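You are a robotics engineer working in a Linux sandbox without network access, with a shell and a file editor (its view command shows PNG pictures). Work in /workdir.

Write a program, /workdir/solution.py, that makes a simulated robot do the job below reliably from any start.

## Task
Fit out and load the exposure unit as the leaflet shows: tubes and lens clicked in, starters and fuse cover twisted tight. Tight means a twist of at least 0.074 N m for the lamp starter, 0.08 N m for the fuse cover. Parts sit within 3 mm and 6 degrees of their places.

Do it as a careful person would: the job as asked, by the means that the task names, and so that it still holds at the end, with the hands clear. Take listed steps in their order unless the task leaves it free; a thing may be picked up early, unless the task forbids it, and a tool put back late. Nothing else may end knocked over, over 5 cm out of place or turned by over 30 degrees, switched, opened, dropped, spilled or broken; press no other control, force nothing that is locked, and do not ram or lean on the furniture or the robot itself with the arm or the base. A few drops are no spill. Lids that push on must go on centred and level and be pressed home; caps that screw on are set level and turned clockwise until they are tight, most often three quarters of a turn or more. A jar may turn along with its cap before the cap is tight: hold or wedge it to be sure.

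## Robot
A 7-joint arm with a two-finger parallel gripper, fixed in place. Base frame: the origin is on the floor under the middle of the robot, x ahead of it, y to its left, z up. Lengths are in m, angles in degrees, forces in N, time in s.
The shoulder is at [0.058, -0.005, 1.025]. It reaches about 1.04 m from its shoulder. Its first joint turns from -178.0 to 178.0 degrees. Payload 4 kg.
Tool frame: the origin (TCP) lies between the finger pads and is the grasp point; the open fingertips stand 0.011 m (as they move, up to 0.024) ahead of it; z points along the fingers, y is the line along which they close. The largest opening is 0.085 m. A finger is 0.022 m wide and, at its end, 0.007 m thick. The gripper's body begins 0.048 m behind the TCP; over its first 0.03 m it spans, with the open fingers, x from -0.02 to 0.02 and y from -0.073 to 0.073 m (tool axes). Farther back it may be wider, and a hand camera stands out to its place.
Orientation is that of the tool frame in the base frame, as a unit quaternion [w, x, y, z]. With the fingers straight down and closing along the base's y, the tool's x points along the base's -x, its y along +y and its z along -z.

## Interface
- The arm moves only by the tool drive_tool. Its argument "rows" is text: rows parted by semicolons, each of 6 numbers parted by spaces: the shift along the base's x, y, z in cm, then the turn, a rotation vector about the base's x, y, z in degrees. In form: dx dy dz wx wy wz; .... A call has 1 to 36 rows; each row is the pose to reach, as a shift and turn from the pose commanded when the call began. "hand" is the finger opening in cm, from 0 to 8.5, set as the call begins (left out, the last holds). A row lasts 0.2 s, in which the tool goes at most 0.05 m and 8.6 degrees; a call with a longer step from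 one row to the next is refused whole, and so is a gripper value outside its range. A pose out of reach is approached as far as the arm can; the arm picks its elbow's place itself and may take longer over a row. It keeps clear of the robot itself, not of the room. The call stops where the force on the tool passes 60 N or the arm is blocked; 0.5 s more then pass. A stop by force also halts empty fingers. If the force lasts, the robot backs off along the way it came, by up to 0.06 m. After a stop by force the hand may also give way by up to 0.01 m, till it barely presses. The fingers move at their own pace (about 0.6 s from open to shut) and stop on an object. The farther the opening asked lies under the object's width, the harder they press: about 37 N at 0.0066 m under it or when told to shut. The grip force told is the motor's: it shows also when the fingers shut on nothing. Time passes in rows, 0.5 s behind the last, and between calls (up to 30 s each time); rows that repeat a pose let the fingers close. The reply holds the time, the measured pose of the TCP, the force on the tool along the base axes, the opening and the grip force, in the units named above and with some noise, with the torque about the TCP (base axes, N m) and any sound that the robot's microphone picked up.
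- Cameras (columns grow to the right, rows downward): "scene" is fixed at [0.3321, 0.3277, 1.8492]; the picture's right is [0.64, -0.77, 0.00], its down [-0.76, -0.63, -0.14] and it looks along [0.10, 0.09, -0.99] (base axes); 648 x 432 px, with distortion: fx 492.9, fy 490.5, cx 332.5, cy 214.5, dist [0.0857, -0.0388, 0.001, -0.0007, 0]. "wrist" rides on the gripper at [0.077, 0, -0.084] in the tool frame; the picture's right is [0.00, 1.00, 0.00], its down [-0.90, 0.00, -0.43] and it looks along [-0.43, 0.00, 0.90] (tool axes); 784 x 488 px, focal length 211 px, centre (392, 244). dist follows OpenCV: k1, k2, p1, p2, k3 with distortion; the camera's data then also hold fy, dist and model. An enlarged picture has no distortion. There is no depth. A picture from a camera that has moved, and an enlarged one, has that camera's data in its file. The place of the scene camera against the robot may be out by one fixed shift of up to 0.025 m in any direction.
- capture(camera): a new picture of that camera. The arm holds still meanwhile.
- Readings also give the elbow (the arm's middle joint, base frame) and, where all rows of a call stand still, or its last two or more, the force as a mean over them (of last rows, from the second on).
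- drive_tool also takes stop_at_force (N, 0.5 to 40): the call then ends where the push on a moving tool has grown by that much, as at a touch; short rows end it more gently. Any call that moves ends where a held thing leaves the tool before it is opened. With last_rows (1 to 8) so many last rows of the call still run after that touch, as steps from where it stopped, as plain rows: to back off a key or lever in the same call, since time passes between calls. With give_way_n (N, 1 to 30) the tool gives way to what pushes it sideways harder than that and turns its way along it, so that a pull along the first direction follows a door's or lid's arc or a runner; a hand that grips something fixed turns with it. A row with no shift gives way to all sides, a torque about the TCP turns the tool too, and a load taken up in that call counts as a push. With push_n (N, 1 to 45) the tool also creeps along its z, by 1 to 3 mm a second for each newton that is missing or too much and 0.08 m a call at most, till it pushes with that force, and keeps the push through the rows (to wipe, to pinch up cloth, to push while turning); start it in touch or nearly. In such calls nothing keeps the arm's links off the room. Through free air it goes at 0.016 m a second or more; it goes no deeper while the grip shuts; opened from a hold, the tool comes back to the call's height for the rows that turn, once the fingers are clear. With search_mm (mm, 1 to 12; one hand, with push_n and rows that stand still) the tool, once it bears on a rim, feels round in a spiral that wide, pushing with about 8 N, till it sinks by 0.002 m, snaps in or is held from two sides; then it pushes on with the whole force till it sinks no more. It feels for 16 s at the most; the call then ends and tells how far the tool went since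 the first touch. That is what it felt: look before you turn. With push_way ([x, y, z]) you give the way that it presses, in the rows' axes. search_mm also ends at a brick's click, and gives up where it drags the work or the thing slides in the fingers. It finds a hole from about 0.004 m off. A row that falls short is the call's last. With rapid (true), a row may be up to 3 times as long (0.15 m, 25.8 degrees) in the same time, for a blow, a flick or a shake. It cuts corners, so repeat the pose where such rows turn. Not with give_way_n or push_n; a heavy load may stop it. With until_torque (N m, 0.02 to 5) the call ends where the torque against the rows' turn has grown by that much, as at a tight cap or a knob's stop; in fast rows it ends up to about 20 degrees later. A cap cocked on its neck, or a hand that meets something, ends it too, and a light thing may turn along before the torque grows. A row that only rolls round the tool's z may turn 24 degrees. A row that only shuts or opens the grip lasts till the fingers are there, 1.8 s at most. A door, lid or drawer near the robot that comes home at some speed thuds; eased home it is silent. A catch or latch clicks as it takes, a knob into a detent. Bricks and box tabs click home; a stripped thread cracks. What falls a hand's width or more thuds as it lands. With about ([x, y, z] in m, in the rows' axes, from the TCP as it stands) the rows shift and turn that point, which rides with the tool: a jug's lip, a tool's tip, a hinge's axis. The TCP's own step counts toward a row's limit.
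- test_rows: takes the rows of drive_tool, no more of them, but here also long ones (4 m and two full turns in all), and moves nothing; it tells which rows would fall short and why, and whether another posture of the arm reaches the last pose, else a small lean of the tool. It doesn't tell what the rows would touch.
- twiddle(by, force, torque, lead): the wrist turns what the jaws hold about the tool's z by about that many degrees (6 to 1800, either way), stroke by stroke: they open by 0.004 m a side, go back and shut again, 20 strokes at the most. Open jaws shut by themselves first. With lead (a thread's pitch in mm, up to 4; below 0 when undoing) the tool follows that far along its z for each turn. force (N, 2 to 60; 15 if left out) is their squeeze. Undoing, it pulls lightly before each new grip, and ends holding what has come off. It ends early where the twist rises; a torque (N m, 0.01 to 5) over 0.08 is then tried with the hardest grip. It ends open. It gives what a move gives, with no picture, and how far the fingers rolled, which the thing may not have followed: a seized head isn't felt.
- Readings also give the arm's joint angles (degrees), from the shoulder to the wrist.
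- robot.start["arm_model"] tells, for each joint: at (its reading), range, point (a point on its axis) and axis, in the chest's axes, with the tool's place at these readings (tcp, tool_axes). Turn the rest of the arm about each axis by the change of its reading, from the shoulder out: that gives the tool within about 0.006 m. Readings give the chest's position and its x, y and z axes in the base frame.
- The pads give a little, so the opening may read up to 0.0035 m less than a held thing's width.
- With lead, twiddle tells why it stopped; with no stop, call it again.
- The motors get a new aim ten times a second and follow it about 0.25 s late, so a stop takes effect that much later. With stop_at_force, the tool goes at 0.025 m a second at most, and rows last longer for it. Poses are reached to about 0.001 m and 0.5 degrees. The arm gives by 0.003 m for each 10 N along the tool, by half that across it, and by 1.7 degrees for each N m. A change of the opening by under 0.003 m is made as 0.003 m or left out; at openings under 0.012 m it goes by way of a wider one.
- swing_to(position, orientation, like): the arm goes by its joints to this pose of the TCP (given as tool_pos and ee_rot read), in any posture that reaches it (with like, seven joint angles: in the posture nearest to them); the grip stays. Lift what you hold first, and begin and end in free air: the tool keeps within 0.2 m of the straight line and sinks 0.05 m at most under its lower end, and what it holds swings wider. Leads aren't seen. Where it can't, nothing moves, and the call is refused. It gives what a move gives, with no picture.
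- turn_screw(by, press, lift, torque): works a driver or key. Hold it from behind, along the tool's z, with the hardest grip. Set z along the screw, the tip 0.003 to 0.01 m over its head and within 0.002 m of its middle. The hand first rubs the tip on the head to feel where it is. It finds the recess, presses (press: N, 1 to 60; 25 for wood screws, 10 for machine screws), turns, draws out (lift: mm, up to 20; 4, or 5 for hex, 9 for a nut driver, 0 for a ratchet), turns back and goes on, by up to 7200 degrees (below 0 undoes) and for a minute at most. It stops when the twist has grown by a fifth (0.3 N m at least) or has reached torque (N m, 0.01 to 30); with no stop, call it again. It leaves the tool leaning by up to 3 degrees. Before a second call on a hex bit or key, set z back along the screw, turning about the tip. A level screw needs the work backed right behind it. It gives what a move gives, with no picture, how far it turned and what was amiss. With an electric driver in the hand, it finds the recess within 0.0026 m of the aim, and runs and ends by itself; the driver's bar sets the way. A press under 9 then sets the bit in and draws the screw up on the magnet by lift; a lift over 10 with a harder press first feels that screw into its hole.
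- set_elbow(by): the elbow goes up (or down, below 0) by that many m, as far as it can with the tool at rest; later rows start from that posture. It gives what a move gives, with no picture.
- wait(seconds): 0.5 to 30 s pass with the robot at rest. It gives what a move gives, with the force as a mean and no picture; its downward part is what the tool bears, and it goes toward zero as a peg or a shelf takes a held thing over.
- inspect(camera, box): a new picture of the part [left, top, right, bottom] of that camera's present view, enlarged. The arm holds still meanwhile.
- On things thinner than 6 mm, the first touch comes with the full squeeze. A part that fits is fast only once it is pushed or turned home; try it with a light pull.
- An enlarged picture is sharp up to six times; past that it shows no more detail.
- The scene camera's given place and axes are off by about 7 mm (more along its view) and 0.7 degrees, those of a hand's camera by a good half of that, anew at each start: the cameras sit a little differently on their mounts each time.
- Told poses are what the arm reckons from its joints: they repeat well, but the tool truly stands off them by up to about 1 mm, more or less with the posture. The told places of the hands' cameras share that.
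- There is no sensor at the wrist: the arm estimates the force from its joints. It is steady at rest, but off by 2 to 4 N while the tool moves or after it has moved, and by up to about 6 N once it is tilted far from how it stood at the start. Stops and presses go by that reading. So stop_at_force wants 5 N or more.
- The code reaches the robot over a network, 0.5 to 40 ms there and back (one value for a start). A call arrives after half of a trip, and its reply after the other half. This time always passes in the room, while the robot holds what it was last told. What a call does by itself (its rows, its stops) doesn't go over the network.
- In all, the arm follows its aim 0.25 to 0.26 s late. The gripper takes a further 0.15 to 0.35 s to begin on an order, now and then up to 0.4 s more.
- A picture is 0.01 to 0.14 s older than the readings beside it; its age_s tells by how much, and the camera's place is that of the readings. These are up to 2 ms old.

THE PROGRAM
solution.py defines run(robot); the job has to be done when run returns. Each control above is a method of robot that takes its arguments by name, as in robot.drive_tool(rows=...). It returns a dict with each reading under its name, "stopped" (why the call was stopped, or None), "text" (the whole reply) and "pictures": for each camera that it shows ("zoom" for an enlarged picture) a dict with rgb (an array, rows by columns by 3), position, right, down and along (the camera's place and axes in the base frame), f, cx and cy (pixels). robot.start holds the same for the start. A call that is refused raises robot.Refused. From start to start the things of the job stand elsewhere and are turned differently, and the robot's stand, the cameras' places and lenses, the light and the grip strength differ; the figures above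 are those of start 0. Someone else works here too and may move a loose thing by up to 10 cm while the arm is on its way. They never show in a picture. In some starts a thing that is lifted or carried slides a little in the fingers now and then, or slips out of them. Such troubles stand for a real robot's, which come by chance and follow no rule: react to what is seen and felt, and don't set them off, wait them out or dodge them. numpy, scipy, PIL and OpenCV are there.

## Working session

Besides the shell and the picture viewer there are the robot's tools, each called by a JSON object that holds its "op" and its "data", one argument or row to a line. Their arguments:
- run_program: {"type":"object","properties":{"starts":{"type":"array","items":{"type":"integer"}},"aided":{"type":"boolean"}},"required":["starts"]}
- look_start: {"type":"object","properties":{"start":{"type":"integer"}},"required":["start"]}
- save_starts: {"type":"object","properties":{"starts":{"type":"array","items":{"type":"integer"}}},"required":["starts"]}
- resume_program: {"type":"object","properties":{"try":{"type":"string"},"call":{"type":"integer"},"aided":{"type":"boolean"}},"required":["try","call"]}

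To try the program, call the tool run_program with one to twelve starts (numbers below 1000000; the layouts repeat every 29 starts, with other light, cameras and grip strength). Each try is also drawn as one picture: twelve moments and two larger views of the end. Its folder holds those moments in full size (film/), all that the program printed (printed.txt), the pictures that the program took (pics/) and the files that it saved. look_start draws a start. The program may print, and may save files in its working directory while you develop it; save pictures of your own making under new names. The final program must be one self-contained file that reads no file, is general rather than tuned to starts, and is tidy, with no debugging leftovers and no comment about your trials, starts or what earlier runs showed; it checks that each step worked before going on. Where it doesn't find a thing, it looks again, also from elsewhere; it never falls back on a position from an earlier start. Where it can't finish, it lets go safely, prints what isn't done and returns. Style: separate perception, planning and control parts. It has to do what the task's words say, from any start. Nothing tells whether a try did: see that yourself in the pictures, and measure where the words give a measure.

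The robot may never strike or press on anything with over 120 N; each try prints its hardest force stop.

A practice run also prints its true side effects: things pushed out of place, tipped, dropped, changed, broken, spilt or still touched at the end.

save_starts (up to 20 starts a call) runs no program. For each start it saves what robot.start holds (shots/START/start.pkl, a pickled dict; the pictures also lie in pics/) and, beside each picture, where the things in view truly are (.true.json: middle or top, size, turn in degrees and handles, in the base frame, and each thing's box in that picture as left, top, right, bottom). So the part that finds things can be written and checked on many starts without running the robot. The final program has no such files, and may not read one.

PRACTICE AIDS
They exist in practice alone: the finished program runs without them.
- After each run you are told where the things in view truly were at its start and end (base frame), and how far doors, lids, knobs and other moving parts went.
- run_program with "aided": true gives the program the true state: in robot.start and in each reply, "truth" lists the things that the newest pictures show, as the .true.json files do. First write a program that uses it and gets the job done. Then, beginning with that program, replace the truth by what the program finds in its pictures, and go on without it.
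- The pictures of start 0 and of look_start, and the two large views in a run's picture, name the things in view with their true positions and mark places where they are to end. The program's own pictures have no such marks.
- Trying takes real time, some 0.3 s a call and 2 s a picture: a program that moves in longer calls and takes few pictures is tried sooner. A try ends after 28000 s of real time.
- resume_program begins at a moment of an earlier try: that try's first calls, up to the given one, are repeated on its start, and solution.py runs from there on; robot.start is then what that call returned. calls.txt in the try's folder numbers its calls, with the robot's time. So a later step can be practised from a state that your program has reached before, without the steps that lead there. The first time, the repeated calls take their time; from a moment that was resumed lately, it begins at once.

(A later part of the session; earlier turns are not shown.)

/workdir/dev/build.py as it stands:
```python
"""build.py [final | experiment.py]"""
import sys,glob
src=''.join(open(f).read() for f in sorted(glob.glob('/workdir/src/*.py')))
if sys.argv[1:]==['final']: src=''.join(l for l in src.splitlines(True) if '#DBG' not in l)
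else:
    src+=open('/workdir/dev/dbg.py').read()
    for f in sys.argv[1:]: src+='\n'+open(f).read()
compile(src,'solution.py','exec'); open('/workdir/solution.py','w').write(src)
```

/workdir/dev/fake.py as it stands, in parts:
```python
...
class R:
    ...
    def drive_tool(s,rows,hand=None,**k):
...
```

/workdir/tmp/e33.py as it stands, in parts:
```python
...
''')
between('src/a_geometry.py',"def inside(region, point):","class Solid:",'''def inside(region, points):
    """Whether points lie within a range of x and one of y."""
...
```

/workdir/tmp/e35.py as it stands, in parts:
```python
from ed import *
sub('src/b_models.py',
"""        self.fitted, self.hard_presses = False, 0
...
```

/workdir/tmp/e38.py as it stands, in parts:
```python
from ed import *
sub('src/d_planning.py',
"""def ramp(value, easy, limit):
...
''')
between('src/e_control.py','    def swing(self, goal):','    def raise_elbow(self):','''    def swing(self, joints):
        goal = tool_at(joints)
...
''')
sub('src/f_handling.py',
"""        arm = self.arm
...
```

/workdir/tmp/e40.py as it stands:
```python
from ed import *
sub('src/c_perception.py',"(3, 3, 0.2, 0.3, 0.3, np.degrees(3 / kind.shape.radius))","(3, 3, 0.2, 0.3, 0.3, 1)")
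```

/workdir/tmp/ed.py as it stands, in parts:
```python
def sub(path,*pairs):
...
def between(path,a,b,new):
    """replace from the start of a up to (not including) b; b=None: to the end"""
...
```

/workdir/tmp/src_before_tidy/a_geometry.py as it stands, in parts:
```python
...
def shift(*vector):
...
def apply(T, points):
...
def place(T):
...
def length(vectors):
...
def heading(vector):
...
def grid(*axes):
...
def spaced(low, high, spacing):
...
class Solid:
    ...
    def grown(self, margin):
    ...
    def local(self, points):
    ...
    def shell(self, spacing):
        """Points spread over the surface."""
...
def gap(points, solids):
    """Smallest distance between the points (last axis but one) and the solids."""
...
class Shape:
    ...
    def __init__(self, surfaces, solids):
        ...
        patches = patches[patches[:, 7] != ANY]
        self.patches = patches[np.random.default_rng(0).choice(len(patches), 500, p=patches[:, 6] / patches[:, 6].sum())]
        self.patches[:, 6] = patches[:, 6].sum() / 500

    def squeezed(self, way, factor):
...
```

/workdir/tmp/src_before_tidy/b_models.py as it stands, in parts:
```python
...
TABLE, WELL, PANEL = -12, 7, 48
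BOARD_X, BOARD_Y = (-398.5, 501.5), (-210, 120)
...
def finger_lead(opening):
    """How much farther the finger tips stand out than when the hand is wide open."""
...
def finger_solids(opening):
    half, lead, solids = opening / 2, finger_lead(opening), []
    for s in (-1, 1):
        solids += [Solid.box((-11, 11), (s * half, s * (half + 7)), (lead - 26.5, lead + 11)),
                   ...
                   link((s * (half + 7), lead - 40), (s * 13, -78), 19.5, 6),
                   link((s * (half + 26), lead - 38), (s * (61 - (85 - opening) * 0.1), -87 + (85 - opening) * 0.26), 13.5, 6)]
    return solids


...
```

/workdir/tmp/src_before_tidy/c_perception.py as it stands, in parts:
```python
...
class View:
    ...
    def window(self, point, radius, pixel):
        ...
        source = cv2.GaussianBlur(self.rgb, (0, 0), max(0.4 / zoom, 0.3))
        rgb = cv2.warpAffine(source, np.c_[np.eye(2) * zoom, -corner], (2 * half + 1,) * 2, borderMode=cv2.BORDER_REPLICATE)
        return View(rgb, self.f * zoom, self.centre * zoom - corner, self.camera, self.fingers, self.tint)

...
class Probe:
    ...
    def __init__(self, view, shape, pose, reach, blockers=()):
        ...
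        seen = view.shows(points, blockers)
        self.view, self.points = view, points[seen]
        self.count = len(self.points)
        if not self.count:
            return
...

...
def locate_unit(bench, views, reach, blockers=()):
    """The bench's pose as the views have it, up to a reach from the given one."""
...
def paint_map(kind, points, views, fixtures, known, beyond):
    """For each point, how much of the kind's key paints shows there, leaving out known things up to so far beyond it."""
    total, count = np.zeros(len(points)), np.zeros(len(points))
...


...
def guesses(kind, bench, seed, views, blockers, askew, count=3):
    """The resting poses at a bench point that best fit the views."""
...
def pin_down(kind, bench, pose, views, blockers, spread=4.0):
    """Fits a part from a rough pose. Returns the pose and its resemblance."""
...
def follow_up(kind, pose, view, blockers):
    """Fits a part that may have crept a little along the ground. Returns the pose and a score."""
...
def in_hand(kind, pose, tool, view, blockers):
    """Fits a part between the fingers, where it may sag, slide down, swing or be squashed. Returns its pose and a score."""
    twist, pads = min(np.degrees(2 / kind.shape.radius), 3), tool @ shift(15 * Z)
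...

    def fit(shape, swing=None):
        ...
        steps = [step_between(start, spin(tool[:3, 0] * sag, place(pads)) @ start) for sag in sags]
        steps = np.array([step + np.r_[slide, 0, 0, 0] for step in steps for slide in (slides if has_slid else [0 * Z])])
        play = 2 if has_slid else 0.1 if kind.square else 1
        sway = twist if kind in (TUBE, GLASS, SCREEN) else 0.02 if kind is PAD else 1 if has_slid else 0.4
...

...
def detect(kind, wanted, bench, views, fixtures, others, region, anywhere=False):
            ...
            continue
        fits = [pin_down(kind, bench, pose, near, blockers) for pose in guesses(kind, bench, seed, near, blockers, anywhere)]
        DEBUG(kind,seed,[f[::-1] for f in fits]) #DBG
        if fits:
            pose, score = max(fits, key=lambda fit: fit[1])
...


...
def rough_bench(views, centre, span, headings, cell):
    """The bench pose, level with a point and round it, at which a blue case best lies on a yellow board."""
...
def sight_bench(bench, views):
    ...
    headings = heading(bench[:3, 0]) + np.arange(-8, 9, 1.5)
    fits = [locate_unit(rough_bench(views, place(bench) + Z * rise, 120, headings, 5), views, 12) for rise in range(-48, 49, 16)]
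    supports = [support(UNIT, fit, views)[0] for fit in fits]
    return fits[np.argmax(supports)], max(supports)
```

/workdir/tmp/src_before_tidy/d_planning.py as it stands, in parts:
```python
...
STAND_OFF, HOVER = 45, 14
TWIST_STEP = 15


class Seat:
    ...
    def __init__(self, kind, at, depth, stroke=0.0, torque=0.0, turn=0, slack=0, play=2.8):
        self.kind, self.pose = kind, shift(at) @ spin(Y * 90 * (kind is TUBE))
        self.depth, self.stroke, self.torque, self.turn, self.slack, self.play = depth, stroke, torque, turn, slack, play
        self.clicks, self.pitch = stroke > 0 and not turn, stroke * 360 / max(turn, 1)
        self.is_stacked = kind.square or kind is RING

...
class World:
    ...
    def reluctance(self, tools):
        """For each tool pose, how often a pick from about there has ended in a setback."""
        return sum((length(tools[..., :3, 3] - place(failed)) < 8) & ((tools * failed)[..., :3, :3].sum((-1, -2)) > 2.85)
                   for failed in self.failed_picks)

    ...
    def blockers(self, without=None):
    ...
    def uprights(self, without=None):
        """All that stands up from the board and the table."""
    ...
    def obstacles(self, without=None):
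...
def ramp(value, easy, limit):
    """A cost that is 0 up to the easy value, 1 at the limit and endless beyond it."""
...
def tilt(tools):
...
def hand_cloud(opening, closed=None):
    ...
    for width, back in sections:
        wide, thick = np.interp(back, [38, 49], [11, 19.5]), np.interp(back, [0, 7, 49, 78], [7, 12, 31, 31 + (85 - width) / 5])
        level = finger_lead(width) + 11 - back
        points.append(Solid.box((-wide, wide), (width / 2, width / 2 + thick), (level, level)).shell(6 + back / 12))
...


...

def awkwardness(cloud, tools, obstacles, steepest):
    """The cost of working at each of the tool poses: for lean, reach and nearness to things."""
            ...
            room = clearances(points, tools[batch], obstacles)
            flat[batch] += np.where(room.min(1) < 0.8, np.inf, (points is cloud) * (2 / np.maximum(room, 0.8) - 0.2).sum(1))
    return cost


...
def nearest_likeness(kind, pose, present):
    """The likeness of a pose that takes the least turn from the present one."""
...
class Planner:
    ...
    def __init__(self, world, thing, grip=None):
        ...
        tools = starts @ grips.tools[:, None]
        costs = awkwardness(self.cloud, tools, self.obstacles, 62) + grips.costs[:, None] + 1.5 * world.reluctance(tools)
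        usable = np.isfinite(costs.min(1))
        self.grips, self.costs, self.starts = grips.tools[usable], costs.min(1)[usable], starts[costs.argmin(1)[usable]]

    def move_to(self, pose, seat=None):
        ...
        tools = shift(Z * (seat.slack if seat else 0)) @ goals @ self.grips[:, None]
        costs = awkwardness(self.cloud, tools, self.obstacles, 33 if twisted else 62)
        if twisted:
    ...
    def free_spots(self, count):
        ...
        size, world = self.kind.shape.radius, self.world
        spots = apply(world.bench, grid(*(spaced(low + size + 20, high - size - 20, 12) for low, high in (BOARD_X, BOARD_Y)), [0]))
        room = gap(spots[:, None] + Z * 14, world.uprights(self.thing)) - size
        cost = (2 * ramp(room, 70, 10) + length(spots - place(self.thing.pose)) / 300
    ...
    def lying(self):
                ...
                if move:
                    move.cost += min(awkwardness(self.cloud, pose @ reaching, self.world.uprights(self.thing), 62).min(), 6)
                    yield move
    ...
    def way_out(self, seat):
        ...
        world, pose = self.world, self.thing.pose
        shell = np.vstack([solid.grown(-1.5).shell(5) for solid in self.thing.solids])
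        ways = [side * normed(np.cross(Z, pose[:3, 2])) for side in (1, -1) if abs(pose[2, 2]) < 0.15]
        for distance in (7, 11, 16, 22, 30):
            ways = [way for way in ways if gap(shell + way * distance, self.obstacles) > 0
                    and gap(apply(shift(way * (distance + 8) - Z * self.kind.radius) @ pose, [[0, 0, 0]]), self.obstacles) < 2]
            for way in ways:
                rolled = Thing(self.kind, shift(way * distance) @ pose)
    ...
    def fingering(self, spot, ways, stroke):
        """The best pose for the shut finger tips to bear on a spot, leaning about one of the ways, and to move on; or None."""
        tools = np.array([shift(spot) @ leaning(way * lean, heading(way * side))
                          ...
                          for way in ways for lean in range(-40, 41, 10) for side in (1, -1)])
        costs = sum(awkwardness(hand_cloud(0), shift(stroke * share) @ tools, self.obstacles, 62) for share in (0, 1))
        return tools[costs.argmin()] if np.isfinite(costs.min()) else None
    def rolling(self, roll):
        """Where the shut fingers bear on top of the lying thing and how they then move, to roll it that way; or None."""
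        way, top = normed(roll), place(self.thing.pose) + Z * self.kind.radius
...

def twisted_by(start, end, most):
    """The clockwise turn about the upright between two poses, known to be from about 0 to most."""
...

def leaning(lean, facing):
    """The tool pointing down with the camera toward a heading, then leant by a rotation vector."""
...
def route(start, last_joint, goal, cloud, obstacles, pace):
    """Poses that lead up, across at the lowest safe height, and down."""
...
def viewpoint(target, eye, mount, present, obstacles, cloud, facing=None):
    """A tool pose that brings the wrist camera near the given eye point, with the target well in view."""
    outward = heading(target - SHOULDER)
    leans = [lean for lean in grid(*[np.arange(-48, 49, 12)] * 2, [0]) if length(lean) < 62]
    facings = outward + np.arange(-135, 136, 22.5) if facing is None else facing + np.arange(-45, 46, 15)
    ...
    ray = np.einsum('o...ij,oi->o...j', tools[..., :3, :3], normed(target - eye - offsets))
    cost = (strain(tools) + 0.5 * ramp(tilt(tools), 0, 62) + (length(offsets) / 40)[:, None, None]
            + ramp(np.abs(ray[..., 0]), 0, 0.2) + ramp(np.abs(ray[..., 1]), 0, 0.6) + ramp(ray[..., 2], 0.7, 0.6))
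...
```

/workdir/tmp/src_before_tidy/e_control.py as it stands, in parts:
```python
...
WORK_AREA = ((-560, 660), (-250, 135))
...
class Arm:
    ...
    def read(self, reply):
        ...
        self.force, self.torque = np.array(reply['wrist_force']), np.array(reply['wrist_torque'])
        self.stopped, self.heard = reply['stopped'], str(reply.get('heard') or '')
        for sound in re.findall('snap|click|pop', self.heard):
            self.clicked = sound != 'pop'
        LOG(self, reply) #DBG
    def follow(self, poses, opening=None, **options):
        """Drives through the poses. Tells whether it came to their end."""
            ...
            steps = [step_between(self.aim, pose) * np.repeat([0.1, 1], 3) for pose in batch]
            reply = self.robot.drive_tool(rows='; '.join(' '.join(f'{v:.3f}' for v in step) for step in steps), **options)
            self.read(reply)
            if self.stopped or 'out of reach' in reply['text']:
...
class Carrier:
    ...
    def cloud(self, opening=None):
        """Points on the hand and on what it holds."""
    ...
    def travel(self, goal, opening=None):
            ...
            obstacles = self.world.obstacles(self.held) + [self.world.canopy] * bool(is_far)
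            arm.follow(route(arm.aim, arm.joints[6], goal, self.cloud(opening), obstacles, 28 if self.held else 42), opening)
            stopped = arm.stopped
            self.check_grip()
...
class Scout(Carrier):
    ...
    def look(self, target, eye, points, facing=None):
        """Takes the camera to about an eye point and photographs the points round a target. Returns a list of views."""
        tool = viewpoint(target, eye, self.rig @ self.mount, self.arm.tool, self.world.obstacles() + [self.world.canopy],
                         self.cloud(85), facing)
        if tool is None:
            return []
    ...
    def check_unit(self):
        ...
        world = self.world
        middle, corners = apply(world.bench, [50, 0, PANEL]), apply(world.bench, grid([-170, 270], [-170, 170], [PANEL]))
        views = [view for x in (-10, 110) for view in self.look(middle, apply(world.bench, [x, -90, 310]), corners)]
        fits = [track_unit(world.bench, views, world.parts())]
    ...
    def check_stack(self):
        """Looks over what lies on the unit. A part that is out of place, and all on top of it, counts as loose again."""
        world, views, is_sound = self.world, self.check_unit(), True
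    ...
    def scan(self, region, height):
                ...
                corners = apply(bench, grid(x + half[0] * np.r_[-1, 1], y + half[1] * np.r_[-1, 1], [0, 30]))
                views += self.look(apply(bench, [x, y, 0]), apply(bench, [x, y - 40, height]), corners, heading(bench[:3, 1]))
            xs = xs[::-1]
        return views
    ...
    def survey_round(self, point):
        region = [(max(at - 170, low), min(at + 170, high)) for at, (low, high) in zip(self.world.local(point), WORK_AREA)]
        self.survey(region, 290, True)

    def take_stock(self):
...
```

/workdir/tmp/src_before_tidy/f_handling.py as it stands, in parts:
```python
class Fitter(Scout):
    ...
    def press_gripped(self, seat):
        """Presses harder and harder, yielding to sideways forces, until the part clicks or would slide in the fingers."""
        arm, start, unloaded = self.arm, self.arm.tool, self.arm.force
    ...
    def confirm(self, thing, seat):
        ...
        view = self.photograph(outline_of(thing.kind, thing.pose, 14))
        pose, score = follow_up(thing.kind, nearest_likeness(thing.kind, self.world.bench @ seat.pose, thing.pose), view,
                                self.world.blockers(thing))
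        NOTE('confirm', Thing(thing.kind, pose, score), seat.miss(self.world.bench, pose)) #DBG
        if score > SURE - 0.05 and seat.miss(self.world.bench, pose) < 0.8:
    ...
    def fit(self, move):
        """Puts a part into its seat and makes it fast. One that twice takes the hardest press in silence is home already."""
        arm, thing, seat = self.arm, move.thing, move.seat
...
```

```bash
cd /workdir/tmp; cat > e41.py <<'E'
from ed import *
sub('src/a_geometry.py',
"""        self.patches = patches[np.random.default_rng(0).choice(len(patches), 500, p=patches[:, 6] / patches[:, 6].sum())]
        self.patches[:, 6] = patches[:, 6].sum() / 500
""","""        area = patches[:, 6].sum()
        self.patches = patches[np.random.default_rng(0).choice(len(patches), 500, p=patches[:, 6] / area)]
        self.patches[:, 6] = area / 500
""")
sub('src/b_models.py',
"""    half, lead, solids = opening / 2, finger_lead(opening), []
""","""    half, lead, closure, solids = opening / 2, finger_lead(opening), 85 - opening, []
""",
"(s * (61 - (85 - opening) * 0.1), -87 + (85 - opening) * 0.26)","(s * (61 - closure * 0.1), -87 + closure * 0.26)")
sub('src/c_perception.py',
"""(2 * half + 1,) * 2, borderMode=cv2.BORDER_REPLICATE)""","""(2 * half + 1,) * 2,
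                             borderMode=cv2.BORDER_REPLICATE)""",
"For each point, how much of the kind's key paints shows there, leaving out known things up to so far beyond it.",
"How much of the kind's key paints shows at each point, leaving out known things up to so far beyond it.",
"Fits a part between the fingers, where it may sag, slide down, swing or be squashed. Returns its pose and a score.",
"Fits a part between the fingers, where it may sag, slide, swing or be squashed. Returns the pose and a score.",
"""        steps = np.array([step + np.r_[slide, 0, 0, 0] for step in steps for slide in (slides if has_slid else [0 * Z])])
""","""        steps = np.array([step + np.r_[slide, 0, 0, 0] for step in steps for slide in slides] if has_slid else steps)
""",
"""        fits = [pin_down(kind, bench, pose, near, blockers) for pose in guesses(kind, bench, seed, near, blockers, anywhere)]
""","""        fits = [pin_down(kind, bench, pose, near, blockers)
                for pose in guesses(kind, bench, seed, near, blockers, anywhere)]
""",
"""    fits = [locate_unit(rough_bench(views, place(bench) + Z * rise, 120, headings, 5), views, 12) for rise in range(-48, 49, 16)]
""","""    fits = [locate_unit(rough_bench(views, place(bench) + Z * rise, 120, headings, 5), views, 12)
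            for rise in range(-48, 49, 16)]
""",
"""        self.view, self.points = view, points[seen]
""","""        self.points = points[seen]
""")
sub('src/d_planning.py',
"""        self.depth, self.stroke, self.torque, self.turn, self.slack, self.play = depth, stroke, torque, turn, slack, play
""","""        self.depth, self.stroke, self.slack, self.play = depth, stroke, slack, play
        self.torque, self.turn = torque, turn
""",
"""< 8) & ((tools * failed)[..., :3, :3].sum((-1, -2)) > 2.85)
                   for failed in self.failed_picks)""","""< 8)
                   & ((tools * failed)[..., :3, :3].sum((-1, -2)) > 2.85) for failed in self.failed_picks)""",
"""        wide, thick = np.interp(back, [38, 49], [11, 19.5]), np.interp(back, [0, 7, 49, 78], [7, 12, 31, 31 + (85 - width) / 5])
""","""        wide = np.interp(back, [38, 49], [11, 19.5])
        thick = np.interp(back, [0, 7, 49, 78], [7, 12, 31, 31 + (85 - width) / 5])
""",
"""            flat[batch] += np.where(room.min(1) < 0.8, np.inf, (points is cloud) * (2 / np.maximum(room, 0.8) - 0.2).sum(1))
""","""            nearness = (points is cloud) * (2 / np.maximum(room, 0.8) - 0.2).sum(1)
            flat[batch] += np.where(room.min(1) < 0.8, np.inf, nearness)
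""",
"""        costs = awkwardness(self.cloud, tools, self.obstacles, 62) + grips.costs[:, None] + 1.5 * world.reluctance(tools)
""","""        costs = awkwardness(self.cloud, tools, self.obstacles) + grips.costs[:, None] + 1.5 * world.reluctance(tools)
""",
"""        spots = apply(world.bench, grid(*(spaced(low + size + 20, high - size - 20, 12) for low, high in (BOARD_X, BOARD_Y)), [0]))
""","""        xs, ys = (spaced(low + size + 20, high - size - 20, 12) for low, high in (BOARD_X, BOARD_Y))
        spots = apply(world.bench, grid(xs, ys, [0]))
""",
"self.world.uprights(self.thing), 62).min(), 6)","self.world.uprights(self.thing)).min(), 6)",
"""            ways = [way for way in ways if gap(shell + way * distance, self.obstacles) > 0
                    and gap(apply(shift(way * (distance + 8) - Z * self.kind.radius) @ pose, [[0, 0, 0]]), self.obstacles) < 2]
""","""            ways = [way for way in ways if gap(shell + way * distance, self.obstacles) > 0
                    and gap(underside + way * (distance + 8), self.obstacles) < 2]
""",
"""        shell = np.vstack([solid.grown(-1.5).shell(5) for solid in self.thing.solids])
""","""        shell = np.vstack([solid.grown(-1.5).shell(5) for solid in self.thing.solids])
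        underside = place(pose)[None] - Z * self.kind.radius
""",
"The best pose for the shut finger tips to bear on a spot, leaning about one of the ways, and to move on; or None.",
"The best pose, leant about one of the ways, for the shut fingers to bear on a spot and move on; or None.",
"Where the shut fingers bear on top of the lying thing and how they then move, to roll it that way; or None.",
"Where the shut fingers bear on the lying thing and how they then move, to roll it that way; or None.",
"def awkwardness(cloud, tools, obstacles, steepest):","def awkwardness(cloud, tools, obstacles, steepest=STEEPEST):",
"shift(stroke * share) @ tools, self.obstacles, 62)","shift(stroke * share) @ tools, self.obstacles)",
"33 if twisted else 62)","33 if twisted else STEEPEST)",
"if length(lean) < 62]","if length(lean) < STEEPEST]",
"0.5 * ramp(tilt(tools), 0, 62) +","0.5 * ramp(tilt(tools), 0, STEEPEST) +",
"TWIST_STEP = 15\n","TWIST_STEP, STEEPEST = 15, 62\n")
between('src/d_planning.py','def twisted_by(','def leaning(','')
sub('src/e_control.py',
"""        self.stopped, self.heard = reply['stopped'], str(reply.get('heard') or '')
        for sound in re.findall('snap|click|pop', self.heard):
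""","""        self.stopped = reply['stopped']
        for sound in re.findall('snap|click|pop', str(reply.get('heard') or '')):
""",
"""            reply = self.robot.drive_tool(rows='; '.join(' '.join(f'{v:.3f}' for v in step) for step in steps), **options)
""","""            rows = '; '.join(' '.join(f'{value:.3f}' for value in step) for step in steps)
            reply = self.robot.drive_tool(rows=rows, **options)
""",
"""            arm.follow(route(arm.aim, arm.joints[6], goal, self.cloud(opening), obstacles, 28 if self.held else 42), opening)
""","""            poses = route(arm.aim, arm.joints[6], goal, self.cloud(opening), obstacles, 28 if self.held else 42)
            arm.follow(poses, opening)
""",
"""        tool = viewpoint(target, eye, self.rig @ self.mount, self.arm.tool, self.world.obstacles() + [self.world.canopy],
                         self.cloud(85), facing)
""","""        obstacles = self.world.obstacles() + [self.world.canopy]
        tool = viewpoint(target, eye, self.rig @ self.mount, self.arm.tool, obstacles, self.cloud(85), facing)
""",
"""        middle, corners = apply(world.bench, [50, 0, PANEL]), apply(world.bench, grid([-170, 270], [-170, 170], [PANEL]))
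""","""        middle = apply(world.bench, [50, 0, PANEL])
        corners = apply(world.bench, grid([-170, 270], [-170, 170], [PANEL]))
""",
"Looks over what lies on the unit. A part that is out of place, and all on top of it, counts as loose again.",
"Looks over what lies on the unit. A part that is out of place counts as loose again, as does all on it.",
"""                views += self.look(apply(bench, [x, y, 0]), apply(bench, [x, y - 40, height]), corners, heading(bench[:3, 1]))
""","""                target, eye = apply(bench, [[x, y, 0], [x, y - 40, height]])
                views += self.look(target, eye, corners, heading(bench[:3, 1]))
""",
"""        region = [(max(at - 170, low), min(at + 170, high)) for at, (low, high) in zip(self.world.local(point), WORK_AREA)]
""","""        region = [(max(at - 170, low), min(at + 170, high))
                  for at, (low, high) in zip(self.world.local(point), WORK_AREA)]
""")
sub('src/f_handling.py',
"Presses harder and harder, yielding to sideways forces, until the part clicks or would slide in the fingers.",
"Presses ever harder, yielding sideways, until the part clicks or would slide in the fingers.",
"""        pose, score = follow_up(thing.kind, nearest_likeness(thing.kind, self.world.bench @ seat.pose, thing.pose), view,
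                                self.world.blockers(thing))
""","""        expected = nearest_likeness(thing.kind, self.world.bench @ seat.pose, thing.pose)
        pose, score = follow_up(thing.kind, expected, view, self.world.blockers(thing))
""",
"Puts a part into its seat and makes it fast. One that twice takes the hardest press in silence is home already.",
"Puts a part into its seat and makes it fast. One that twice bears the hardest press in silence is home.")
E
python e41.py && cd .. && python dev/build.py final && awk 'length>120 {print FNR": "$0}' solution.py; grep -n "62" solution.py | head -20; OMP_NUM_THREADS=1 python -c "import solution; print('ok')"; grep -n "\.view\b" solution.py
```

```text
330:            Solid.box((620, 900), (-265, 700), (-60, 70))]
369:              [(0, -13, WOOD), (80, -13, WOOD), (80, 13, WOOD), (62, 13, WOOD), (62, -10.5, PINK), (0, -10.5, PINK)], 4,
370:              solids=tray(80, 62, 13, -11))
442:             Solid.box((-62, -35), (-30, 30), (-145, -98)), Solid.box((35, 80), (-46, 46), (-170, -135)),
443:             Solid.box((62, 102), (-23, 23), (-135, -76)), Solid.post(47, (-350, -150))]
961:TWIST_STEP, STEEPEST = 15, 62
1132:    sections = [(opening, back) for back in (0, 3, 7, 13, 20, 28, 38, 49, 62, 78)] + [(closed or opening, 0)]
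ok
```

```bash
cd /workdir; python dev/build.py
```

```text
(no output)
```

{"op": "run_program", "data": {
  "starts": [116,117,121,122,128,129,131,133,118,119]
}}

```text
start 116: the program ran to its end; ended at 1277 s after 728 calls; force stops 0; side effects: none; picture: runs/028_start116/film.png
truly, at the start (base frame, m): ring weight middle [0.252, 0.635, 0.76], turned 35.0 degrees; ring weight middle [0.154, 0.679, 0.76], turned -150.0 degrees; cartridge fuse middle [0.251, 0.527, 0.759], turned 53.0 degrees; glass top middle [0.363, 0.738, 0.768], turned -45.0 degrees; coated screen middle [0.793, 0.333, 0.765], turned -45.0 degrees; pressure pad middle [0.767, 0.093, 0.789], turned 159.0 degrees; lamp tube middle [0.411, 0.475, 0.764], turned -45.0 degrees; lamp tube middle [0.531, 0.355, 0.764], turned -45.0 degrees; lamp tube middle [0.378, 0.442, 0.764], turned -45.0 degrees; lamp tube middle [0.448, 0.287, 0.748], turned -49.0 degrees; lamp starter middle [0.615, 0.278, 0.762], turned 21.0 degrees; lamp starter middle [0.744, 0.236, 0.763], turned -11.0 degrees; lamp starter middle [0.69, 0.275, 0.763], turned 11.0 degrees; lamp starter middle [0.605, 0.144, 0.757], turned -136.0 degrees; fuse cover middle [0.224, 0.572, 0.767], turned 50.0 degrees; pilot lens middle [0.317, 0.603, 0.762], turned 173.0 degrees
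truly, at the end (base frame, m): ring weight middle [0.536, 0.549, 0.842], turned -40.0 degrees; ring weight middle [0.536, 0.55, 0.858], turned 90.0 degrees; glass top middle [0.535, 0.55, 0.808], turned -45.0 degrees; coated screen middle [0.535, 0.549, 0.816], turned -45.0 degrees; pressure pad middle [0.536, 0.549, 0.843], turned -135.0 degrees; lamp starter middle [0.715, 0.474, 0.817], turned 167.0 degrees; lamp starter middle [0.68, 0.51, 0.817], turned -121.0 degrees; lamp starter middle [0.645, 0.474, 0.817], turned -129.0 degrees; lamp starter middle [0.68, 0.439, 0.817], turned 115.0 degrees; fuse cover middle [0.595, 0.418, 0.83], turned 105.0 degrees; pilot lens middle [0.612, 0.365, 0.81], turned -155.0 degrees; lamp case middle [0.57, 0.513, 0.788], turned -45.0 degrees; lamp board middle [0.538, 0.482, 0.753], turned -45.0 degrees; exposure leaflet middle [0.739, 0.683, 0.873], turned -45.0 degrees
fitted 16 calls 729 pics 215 cpu 81 | #528 the glass top has slid in the fingers; #559 the part has slipped out of the fingers; #585 the part has slipped out of the fingers

start 117: the program ran to its end; ended at 1080 s after 641 calls; force stops 0; side effects: none; picture: runs/028_start117/film.png
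truly, at the start (base frame, m): ring weight middle [0.165, 0.57, 0.76], turned 140.0 degrees; ring weight middle [0.11, 0.622, 0.76], turned -134.0 degrees; cartridge fuse middle [0.283, 0.526, 0.771], turned -162.0 degrees; glass top middle [0.328, 0.703, 0.768], turned -45.0 degrees; coated screen middle [0.81, 0.308, 0.765], turned 52.0 degrees; pressure pad middle [0.709, 0.071, 0.789], turned -148.0 degrees; lamp tube middle [0.216, 0.626, 0.76], turned 123.0 degrees; lamp tube middle [0.496, 0.319, 0.764], turned -45.0 degrees; lamp tube middle [0.343, 0.406, 0.764], turned -45.0 degrees; lamp tube middle [0.463, 0.286, 0.764], turned -45.0 degrees; lamp starter middle [0.783, 0.164, 0.763], turned 31.0 degrees; lamp starter middle [0.641, 0.195, 0.763], turned -16.0 degrees; lamp starter middle [0.518, 0.152, 0.75], turned -143.0 degrees; lamp starter middle [0.633, 0.315, 0.763], turned 47.0 degrees; fuse cover middle [0.262, 0.479, 0.767], turned -169.0 degrees; pilot lens middle [0.201, 0.52, 0.762], turned 133.0 degrees
truly, at the end (base frame, m): ring weight middle [0.499, 0.515, 0.842], turned 20.0 degrees; ring weight middle [0.5, 0.515, 0.858], turned -118.0 degrees; glass top middle [0.499, 0.515, 0.808], turned -45.0 degrees; coated screen middle [0.5, 0.516, 0.816], turned 135.0 degrees; pressure pad middle [0.5, 0.515, 0.843], turned -46.0 degrees; lamp starter middle [0.609, 0.439, 0.817], turned 157.0 degrees; lamp starter middle [0.644, 0.404, 0.817], turned -32.0 degrees; lamp starter middle [0.644, 0.474, 0.817], turned 37.0 degrees; lamp starter middle [0.68, 0.439, 0.817], turned 151.0 degrees; fuse cover middle [0.559, 0.383, 0.83], turned -15.0 degrees; pilot lens middle [0.576, 0.33, 0.81], turned 145.0 degrees; lamp case middle [0.535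, 0.478, 0.788], turned -45.0 degrees; lamp board middle [0.503, 0.446, 0.753], turned -45.0 degrees
fitted 16 calls 642 pics 193 cpu 61 | #112 the lamp tube has moved

start 121: the program ran to its end; ended at 1124 s after 639 calls; force stops 0; side effects: none; picture: runs/028_start121/film.png
truly, at the start (base frame, m): ring weight middle [0.169, 0.605, 0.76], turned 42.0 degrees; ring weight middle [0.079, 0.641, 0.76], turned -134.0 degrees; cartridge fuse middle [0.111, 0.596, 0.759], turned -83.0 degrees; glass top middle [0.328, 0.703, 0.768], turned -45.0 degrees; coated screen middle [0.757, 0.298, 0.765], turned -45.0 degrees; pressure pad middle [0.704, 0.091, 0.789], turned 153.0 degrees; lamp tube middle [0.376, 0.44, 0.764], turned -45.0 degrees; lamp tube middle [0.496, 0.319, 0.764], turned -45.0 degrees; lamp tube middle [0.343, 0.406, 0.764], turned -45.0 degrees; lamp tube middle [0.391, 0.308, 0.748], turned 137.0 degrees; lamp starter middle [0.491, 0.203, 0.75], turned -138.0 degrees; lamp starter middle [0.589, 0.199, 0.763], turned 125.0 degrees; lamp starter middle [0.482, 0.261, 0.763], turned 27.0 degrees; lamp starter middle [0.415, 0.354, 0.763], turned 68.0 degrees; fuse cover middle [0.2, 0.52, 0.767], turned -51.0 degrees; pilot lens middle [0.269, 0.522, 0.762], turned 156.0 degrees
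truly, at the end (base frame, m): ring weight middle [0.5, 0.517, 0.858], turned 37.0 degrees; ring weight middle [0.5, 0.516, 0.842], turned -92.0 degrees; glass top middle [0.498, 0.515, 0.808], turned -45.0 degrees; coated screen middle [0.5, 0.516, 0.816], turned 45.0 degrees; pressure pad middle [0.5, 0.516, 0.843], turned -135.0 degrees; lamp starter middle [0.609, 0.439, 0.817], turned 74.0 degrees; lamp starter middle [0.68, 0.439, 0.817], turned -59.0 degrees; lamp starter middle [0.645, 0.475, 0.817], turned -16.0 degrees; lamp starter middle [0.645, 0.404, 0.817], turned 76.0 degrees; fuse cover middle [0.56, 0.383, 0.83], turned -97.0 degrees; pilot lens middle [0.577, 0.331, 0.81], turned 69.0 degrees; lamp case middle [0.535, 0.478, 0.788], turned -45.0 degrees; lamp board middle [0.503, 0.446, 0.753], turned -45.0 degrees; exposure leaflet middle [0.765, 0.581, 0.873], turned -44.0 degrees
fitted 16 calls 640 pics 191 cpu 58 |

start 122: the program ran to its end; ended at 1131 s after 655 calls; force stops 0; side effects: none; picture: runs/028_start122/film.png
truly, at the start (base frame, m): ring weight middle [0.231, 0.563, 0.76], turned -45.0 degrees; ring weight middle [0.175, 0.691, 0.758], turned 141.0 degrees; cartridge fuse middle [0.387, 0.518, 0.771], turned 23.0 degrees; glass top middle [0.363, 0.668, 0.768], turned -45.0 degrees; coated screen middle [0.793, 0.262, 0.765], turned -45.0 degrees; pressure pad middle [0.764, -0.012, 0.788], turned 138.0 degrees; lamp tube middle [0.411, 0.404, 0.764], turned -45.0 degrees; lamp tube middle [0.531, 0.284, 0.764], turned -45.0 degrees; lamp tube middle [0.378, 0.371, 0.764], turned -45.0 degrees; lamp tube middle [0.498, 0.251, 0.764], turned -45.0 degrees; lamp starter middle [0.624,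 0.111, 0.762], turned 25.0 degrees; lamp starter middle [0.653, 0.25, 0.762], turned -8.0 degrees; lamp starter middle [0.585, 0.162, 0.763], turned -14.0 degrees; lamp starter middle [0.822, 0.142, 0.763], turned 98.0 degrees; fuse cover middle [0.238, 0.489, 0.767], turned -29.0 degrees; pilot lens middle [0.328, 0.485, 0.762], turned -70.0 degrees
truly, at the end (base frame, m): ring weight middle [0.534, 0.479, 0.842], turned -90.0 degrees; ring weight middle [0.534, 0.479, 0.858], turned 142.0 degrees; glass top middle [0.534, 0.48, 0.808], turned -45.0 degrees; coated screen middle [0.536, 0.48, 0.816], turned 45.0 degrees; pressure pad middle [0.534, 0.479, 0.843], turned -135.0 degrees; lamp starter middle [0.68, 0.439, 0.817], turned -85.0 degrees; lamp starter middle [0.715, 0.404, 0.817], turned 125.0 degrees; lamp starter middle [0.68, 0.369, 0.817], turned -7.0 degrees; lamp starter middle [0.645, 0.404, 0.817], turned -47.0 degrees; fuse cover middle [0.595, 0.347, 0.83], turned 120.0 degrees; pilot lens middle [0.612, 0.295, 0.81], turned -44.0 degrees; lamp case middle [0.57, 0.443, 0.788], turned -45.0 degrees; lamp board middle [0.538, 0.411, 0.753], turned -45.0 degrees; exposure leaflet middle [0.781, 0.628, 0.873], turned -41.0 degrees
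fitted 16 calls 656 pics 193 cpu 57 | #205 the lamp starter has moved

start 128: the program ran to its end; ended at 959 s after 571 calls; force stops 0; side effects: none; picture: runs/028_start128/film.png
truly, at the start (base frame, m): ring weight middle [0.466, -0.195, 0.76], turned -127.0 degrees; ring weight middle [0.55, -0.173, 0.76], turned -135.0 degrees; cartridge fuse middle [0.663, -0.233, 0.771], turned 74.0 degrees; glass top middle [0.597, -0.364, 0.768], turned -135.0 degrees; coated screen middle [0.201, -0.863, 0.765], turned 155.0 degrees; pressure pad middle [-0.014, -0.792, 0.789], turned -134.0 degrees; lamp tube middle [0.333, -0.411, 0.764], turned -135.0 degrees; lamp tube middle [0.213, -0.532, 0.764], turned -135.0 degrees; lamp tube middle [0.3, -0.378, 0.764], turned -135.0 degrees; lamp tube middle [0.18, -0.498, 0.764], turned -135.0 degrees; lamp starter middle [0.142, -0.63, 0.769], turned -135.0 degrees; lamp starter middle [0.099, -0.697, 0.763], turned 33.0 degrees; lamp starter middle [0.103, -0.591, 0.769], turned -135.0 degrees; lamp starter middle [0.151, -0.683, 0.763], turned 23.0 degrees; fuse cover middle [0.503, -0.251, 0.767], turned -162.0 degrees; pilot lens middle [0.409, -0.315, 0.762], turned -99.0 degrees
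truly, at the end (base frame, m): ring weight middle [0.409, -0.534, 0.842], turned -143.0 degrees; ring weight middle [0.409, -0.533, 0.858], turned -76.0 degrees; glass top middle [0.408, -0.535, 0.808], turned -135.0 degrees; coated screen middle [0.407, -0.535, 0.816], turned 135.0 degrees; pressure pad middle [0.409, -0.534, 0.843], turned -135.0 degrees; lamp starter middle [0.297, -0.68, 0.817], turned -110.0 degrees; lamp starter middle [0.368, -0.68, 0.817], turned 167.0 degrees; lamp starter middle [0.333, -0.645, 0.817], turned -46.0 degrees; lamp starter middle [0.333, -0.715, 0.817], turned 64.0 degrees; fuse cover middle [0.276, -0.595, 0.83], turned -120.0 degrees; pilot lens middle [0.224, -0.612, 0.81], turned -83.0 degrees; lamp case middle [0.372, -0.57, 0.788], turned -135.0 degrees; lamp board middle [0.34, -0.538, 0.753], turned -135.0 degrees
fitted 16 calls 572 pics 168 cpu 53 |

start 129: the program ran to its end; ended at 1184 s after 701 calls; force stops 0; side effects: none; picture: runs/028_start129/film.png
truly, at the start (base frame, m): ring weight middle [0.301, 0.447, 0.76], turned 19.0 degrees; ring weight middle [0.228, 0.583, 0.76], turned -170.0 degrees; cartridge fuse middle [0.376, 0.448, 0.771], turned -82.0 degrees; glass top middle [0.434, 0.597, 0.768], turned -45.0 degrees; coated screen middle [0.907, 0.183, 0.765], turned -138.0 degrees; pressure pad middle [0.769, -0.006, 0.789], turned 134.0 degrees; lamp tube middle [0.482, 0.333, 0.764], turned -45.0 degrees; lamp tube middle [0.602, 0.213, 0.764], turned -45.0 degrees; lamp tube middle [0.449, 0.3, 0.764], turned -45.0 degrees; lamp tube middle [0.569, 0.18, 0.764], turned -45.0 degrees; lamp starter middle [0.778, 0.231, 0.762], turned 52.0 degrees; lamp starter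 middle [0.617, 0.048, 0.751], turned 4.0 degrees; lamp starter middle [0.704, 0.178, 0.763], turned 68.0 degrees; lamp starter middle [0.769, 0.142, 0.763], turned 33.0 degrees; fuse cover middle [0.389, 0.379, 0.767], turned -152.0 degrees; pilot lens middle [0.197, 0.527, 0.762], turned 130.0 degrees
truly, at the end (base frame, m): ring weight middle [0.301, 0.447, 0.76], turned 19.0 degrees; ring weight middle [0.228, 0.583, 0.76], turned -170.0 degrees; glass top middle [0.434, 0.597, 0.768], turned -45.0 degrees; coated screen middle [0.907, 0.183, 0.765], turned -138.0 degrees; pressure pad middle [0.769, -0.006, 0.789], turned 134.0 degrees; lamp tube middle [0.59, 0.394, 0.778], turned 135.0 degrees; lamp tube middle [0.619, 0.422, 0.778], turned 135.0 degrees; lamp tube middle [0.647, 0.45, 0.778], turned 135.0 degrees; lamp tube middle [0.562, 0.366, 0.778], turned -45.0 degrees; lamp starter middle [0.75, 0.298, 0.817], turned -9.0 degrees; lamp starter middle [0.715, 0.333, 0.817], turned 157.0 degrees; lamp starter middle [0.785, 0.333, 0.817], turned 153.0 degrees; lamp starter middle [0.75, 0.368, 0.817], turned 123.0 degrees; fuse cover middle [0.665, 0.276, 0.83], turned -61.0 degrees; pilot lens middle [0.682, 0.224, 0.81], turned -56.0 degrees; red t-shirt middle [1.129, -0.125, 0.766], its own corners (two of the hem, then the upper outer ends) [[1.137, -0.143, 0.741], [1.154, -0.078, 0.741], [1.164, -0.037, 0.745], [1.125, -0.224, 0.741]], the middle of its top edge [1.21, -0.044, 0.741], 24% lying open
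Stopped: no fuse cover was found. Not fitted: fuse cover, glass top, coated screen, pressure pad, ring weight, ring weight
fitted 10 calls 702 pics 224 cpu 106 | #403 the lamp starter has slid in the fingers; #556 the fuse cover is not where it was seen

start 131: the program ran to its end; ended at 1092 s after 632 calls; force stops 0; side effects: none; picture: runs/028_start131/film.png
truly, at the start (base frame, m): ring weight middle [-0.003, 0.563, 0.757], turned -106.0 degrees; ring weight middle [0.068, 0.654, 0.759], turned -100.0 degrees; cartridge fuse middle [0.202, 0.413, 0.771], turned -133.0 degrees; glass top middle [0.257, 0.632, 0.768], turned -45.0 degrees; coated screen middle [0.771, 0.255, 0.765], turned -32.0 degrees; pressure pad middle [0.722, 0.045, 0.789], turned -150.0 degrees; lamp tube middle [0.305, 0.369, 0.764], turned -45.0 degrees; lamp tube middle [0.425, 0.249, 0.764], turned -45.0 degrees; lamp tube middle [0.272, 0.336, 0.764], turned -45.0 degrees; lamp tube middle [0.392, 0.215, 0.764], turned -45.0 degrees; lamp starter middle [0.68, 0.143, 0.763], turned -24.0 degrees; lamp starter middle [0.496, 0.156, 0.763], turned 26.0 degrees; lamp starter middle [0.523, 0.121, 0.763], turned -10.0 degrees; lamp starter middle [0.583, 0.17, 0.763], turned 71.0 degrees; fuse cover middle [0.156, 0.429, 0.767], turned -175.0 degrees; pilot lens middle [0.1, 0.501, 0.762], turned -148.0 degrees
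truly, at the end (base frame, m): ring weight middle [0.429, 0.443, 0.842], turned -136.0 degrees; ring weight middle [0.429, 0.442, 0.858], turned 130.0 degrees; glass top middle [0.428, 0.444, 0.808], turned -45.0 degrees; coated screen middle [0.429, 0.445, 0.816], turned 45.0 degrees; pressure pad middle [0.429, 0.442, 0.843], turned -135.0 degrees; lamp starter middle [0.61, 0.368, 0.817], turned -26.0 degrees; lamp starter middle [0.574, 0.333, 0.817], turned -170.0 degrees; lamp starter middle [0.574, 0.404, 0.817], turned 30.0 degrees; lamp starter middle [0.539, 0.368, 0.817], turned -41.0 degrees; fuse cover middle [0.489, 0.312, 0.83], turned 150.0 degrees; pilot lens middle [0.506, 0.26, 0.81], turned 96.0 degrees; lamp case middle [0.465, 0.407, 0.788], turned -45.0 degrees; lamp board middle [0.432, 0.376, 0.753], turned -45.0 degrees
fitted 16 calls 633 pics 186 cpu 55 |

start 133: the program ran to its end; ended at 1095 s after 647 calls; force stops 0; side effects: none; picture: runs/028_start133/film.png
truly, at the start (base frame, m): ring weight middle [0.561, 0.335, 0.76], turned -90.0 degrees; ring weight middle [0.557, 0.434, 0.76], turned -105.0 degrees; cartridge fuse middle [0.683, 0.196, 0.771], turned -97.0 degrees; glass top middle [0.729, 0.315, 0.768], turned -90.0 degrees; coated screen middle [0.746, -0.275, 0.765], turned -90.0 degrees; pressure pad middle [0.553, -0.452, 0.788], turned -115.0 degrees; lamp tube middle [0.577, 0.095, 0.764], turned -90.0 degrees; lamp tube middle [0.577, -0.075, 0.764], turned -90.0 degrees; lamp tube middle [0.53, 0.095, 0.764], turned -90.0 degrees; lamp tube middle [0.53, -0.075, 0.764], turned -90.0 degrees; lamp starter middle [0.482, -0.167, 0.751], turned -180.0 degrees; lamp starter middle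 [0.61, -0.233, 0.762], turned -91.0 degrees; lamp starter middle [0.541, -0.195, 0.769], turned -90.0 degrees; lamp starter middle [0.559, -0.288, 0.763], turned -167.0 degrees; fuse cover middle [0.557, 0.219, 0.767], turned -109.0 degrees; pilot lens middle [0.561, 0.272, 0.762], turned -90.0 degrees
truly, at the end (base frame, m): ring weight middle [0.719, 0.061, 0.858], turned -150.0 degrees; ring weight middle [0.718, 0.061, 0.842], turned -45.0 degrees; glass top middle [0.717, 0.06, 0.808], turned -90.0 degrees; coated screen middle [0.719, 0.062, 0.816], turned 0.0 degrees; pressure pad middle [0.719, 0.061, 0.843], turned -90.0 degrees; lamp starter middle [0.741, -0.12, 0.817], turned 69.0 degrees; lamp starter middle [0.791, -0.12, 0.817], turned 114.0 degrees; lamp starter middle [0.791, -0.07, 0.817], turned -41.0 degrees; lamp starter middle [0.741, -0.07, 0.817], turned -70.0 degrees; fuse cover middle [0.666, -0.075, 0.83], turned 14.0 degrees; pilot lens middle [0.641, -0.124, 0.81], turned -157.0 degrees; lamp case middle [0.716, 0.01, 0.788], turned -90.0 degrees; lamp board middle [0.671, 0.01, 0.753], turned -90.0 degrees; exposure leaflet middle [0.974, -0.078, 0.873], turned -87.0 degrees
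fitted 16 calls 648 pics 194 cpu 57 | #118 the lamp tube has moved

start 118: the program ran to its end; ended at 1128 s after 654 calls; force stops 0; side effects: none; picture: runs/028_start118/film.png
truly, at the start (base frame, m): ring weight middle [0.183, 0.491, 0.76], turned -58.0 degrees; ring weight middle [0.077, 0.602, 0.756], turned 49.0 degrees; cartridge fuse middle [0.234, 0.537, 0.771], turned -152.0 degrees; glass top middle [0.328, 0.632, 0.768], turned -45.0 degrees; coated screen middle [0.811, 0.23, 0.765], turned 40.0 degrees; pressure pad middle [0.728, 0.019, 0.789], turned 44.0 degrees; lamp tube middle [0.376, 0.369, 0.764], turned -45.0 degrees; lamp tube middle [0.496, 0.249, 0.764], turned -45.0 degrees; lamp tube middle [0.343, 0.336, 0.764], turned -45.0 degrees; lamp tube middle [0.463, 0.215, 0.764], turned -45.0 degrees; lamp starter middle [0.632, 0.116, 0.763], turned 33.0 degrees; lamp starter middle [0.657, 0.172, 0.763], turned 80.0 degrees; lamp starter middle [0.55, 0.054, 0.75], turned -128.0 degrees; lamp starter middle [0.619, 0.052, 0.763], turned 120.0 degrees; fuse cover middle [0.222, 0.395, 0.753], turned 140.0 degrees; pilot lens middle [0.274, 0.49, 0.762], turned 66.0 degrees
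truly, at the end (base frame, m): ring weight middle [0.499, 0.444, 0.842], turned -147.0 degrees; ring weight middle [0.499, 0.444, 0.858], turned 3.0 degrees; glass top middle [0.499, 0.444, 0.808], turned -45.0 degrees; coated screen middle [0.499, 0.445, 0.816], turned 45.0 degrees; pressure pad middle [0.499, 0.444, 0.843], turned -45.0 degrees; lamp starter middle [0.644, 0.333, 0.817], turned -40.0 degrees; lamp starter middle [0.68, 0.368, 0.817], turned -178.0 degrees; lamp starter middle [0.609, 0.368, 0.817], turned 31.0 degrees; lamp starter middle [0.644, 0.404, 0.817], turned -60.0 degrees; fuse cover middle [0.56, 0.312, 0.83], turned -105.0 degrees; pilot lens middle [0.576, 0.26, 0.81], turned -114.0 degrees; lamp case middle [0.535, 0.407, 0.788], turned -45.0 degrees; lamp board middle [0.503, 0.376, 0.753], turned -45.0 degrees; exposure leaflet middle [0.701, 0.583, 0.873], turned -46.0 degrees
fitted 16 calls 655 pics 198 cpu 65 |

start 119: the program ran to its end; ended at 1083 s after 621 calls; force stops 0; side effects: none; picture: runs/028_start119/film.png
truly, at the start (base frame, m): ring weight middle [0.051, 0.577, 0.756], turned -47.0 degrees; ring weight middle [0.121, 0.622, 0.76], turned 129.0 degrees; cartridge fuse middle [0.18, 0.745, 0.771], turned -137.0 degrees; glass top middle [0.293, 0.668, 0.768], turned -45.0 degrees; coated screen middle [0.722, 0.262, 0.765], turned -45.0 degrees; pressure pad middle [0.653, 0.047, 0.789], turned 157.0 degrees; lamp tube middle [0.341, 0.404, 0.764], turned -45.0 degrees; lamp tube middle [0.461, 0.284, 0.764], turned -45.0 degrees; lamp tube middle [0.307, 0.371, 0.764], turned -45.0 degrees; lamp tube middle [0.428, 0.251, 0.764], turned -45.0 degrees; lamp starter middle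 [0.584, 0.253, 0.763], turned 44.0 degrees; lamp starter middle [0.499, 0.188, 0.763], turned 130.0 degrees; lamp starter middle [0.762, 0.135, 0.763], turned 44.0 degrees; lamp starter middle [0.525, 0.146, 0.763], turned -35.0 degrees; fuse cover middle [0.229, 0.462, 0.767], turned -45.0 degrees; pilot lens middle [0.189, 0.504, 0.762], turned 117.0 degrees
truly, at the end (base frame, m): ring weight middle [0.465, 0.48, 0.858], turned 179.0 degrees; ring weight middle [0.464, 0.48, 0.842], turned 130.0 degrees; glass top middle [0.464, 0.48, 0.808], turned -45.0 degrees; coated screen middle [0.465, 0.48, 0.816], turned 45.0 degrees; pressure pad middle [0.464, 0.48, 0.843], turned 135.0 degrees; lamp starter middle [0.645, 0.404, 0.817], turned 175.0 degrees; lamp starter middle [0.574, 0.404, 0.817], turned 6.0 degrees; lamp starter middle [0.609, 0.44, 0.817], turned -158.0 degrees; lamp starter middle [0.609, 0.369, 0.817], turned -6.0 degrees; fuse cover middle [0.524, 0.348, 0.83], turned 15.0 degrees; pilot lens middle [0.541, 0.295, 0.81], turned -56.0 degrees; lamp case middle [0.5, 0.443, 0.788], turned -45.0 degrees; lamp board middle [0.468, 0.411, 0.753], turned -45.0 degrees; exposure leaflet middle [0.684, 0.627, 0.873], turned -46.0 degrees
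fitted 16 calls 622 pics 191 cpu 64 | #386 the pilot lens has slid in the fingers
```

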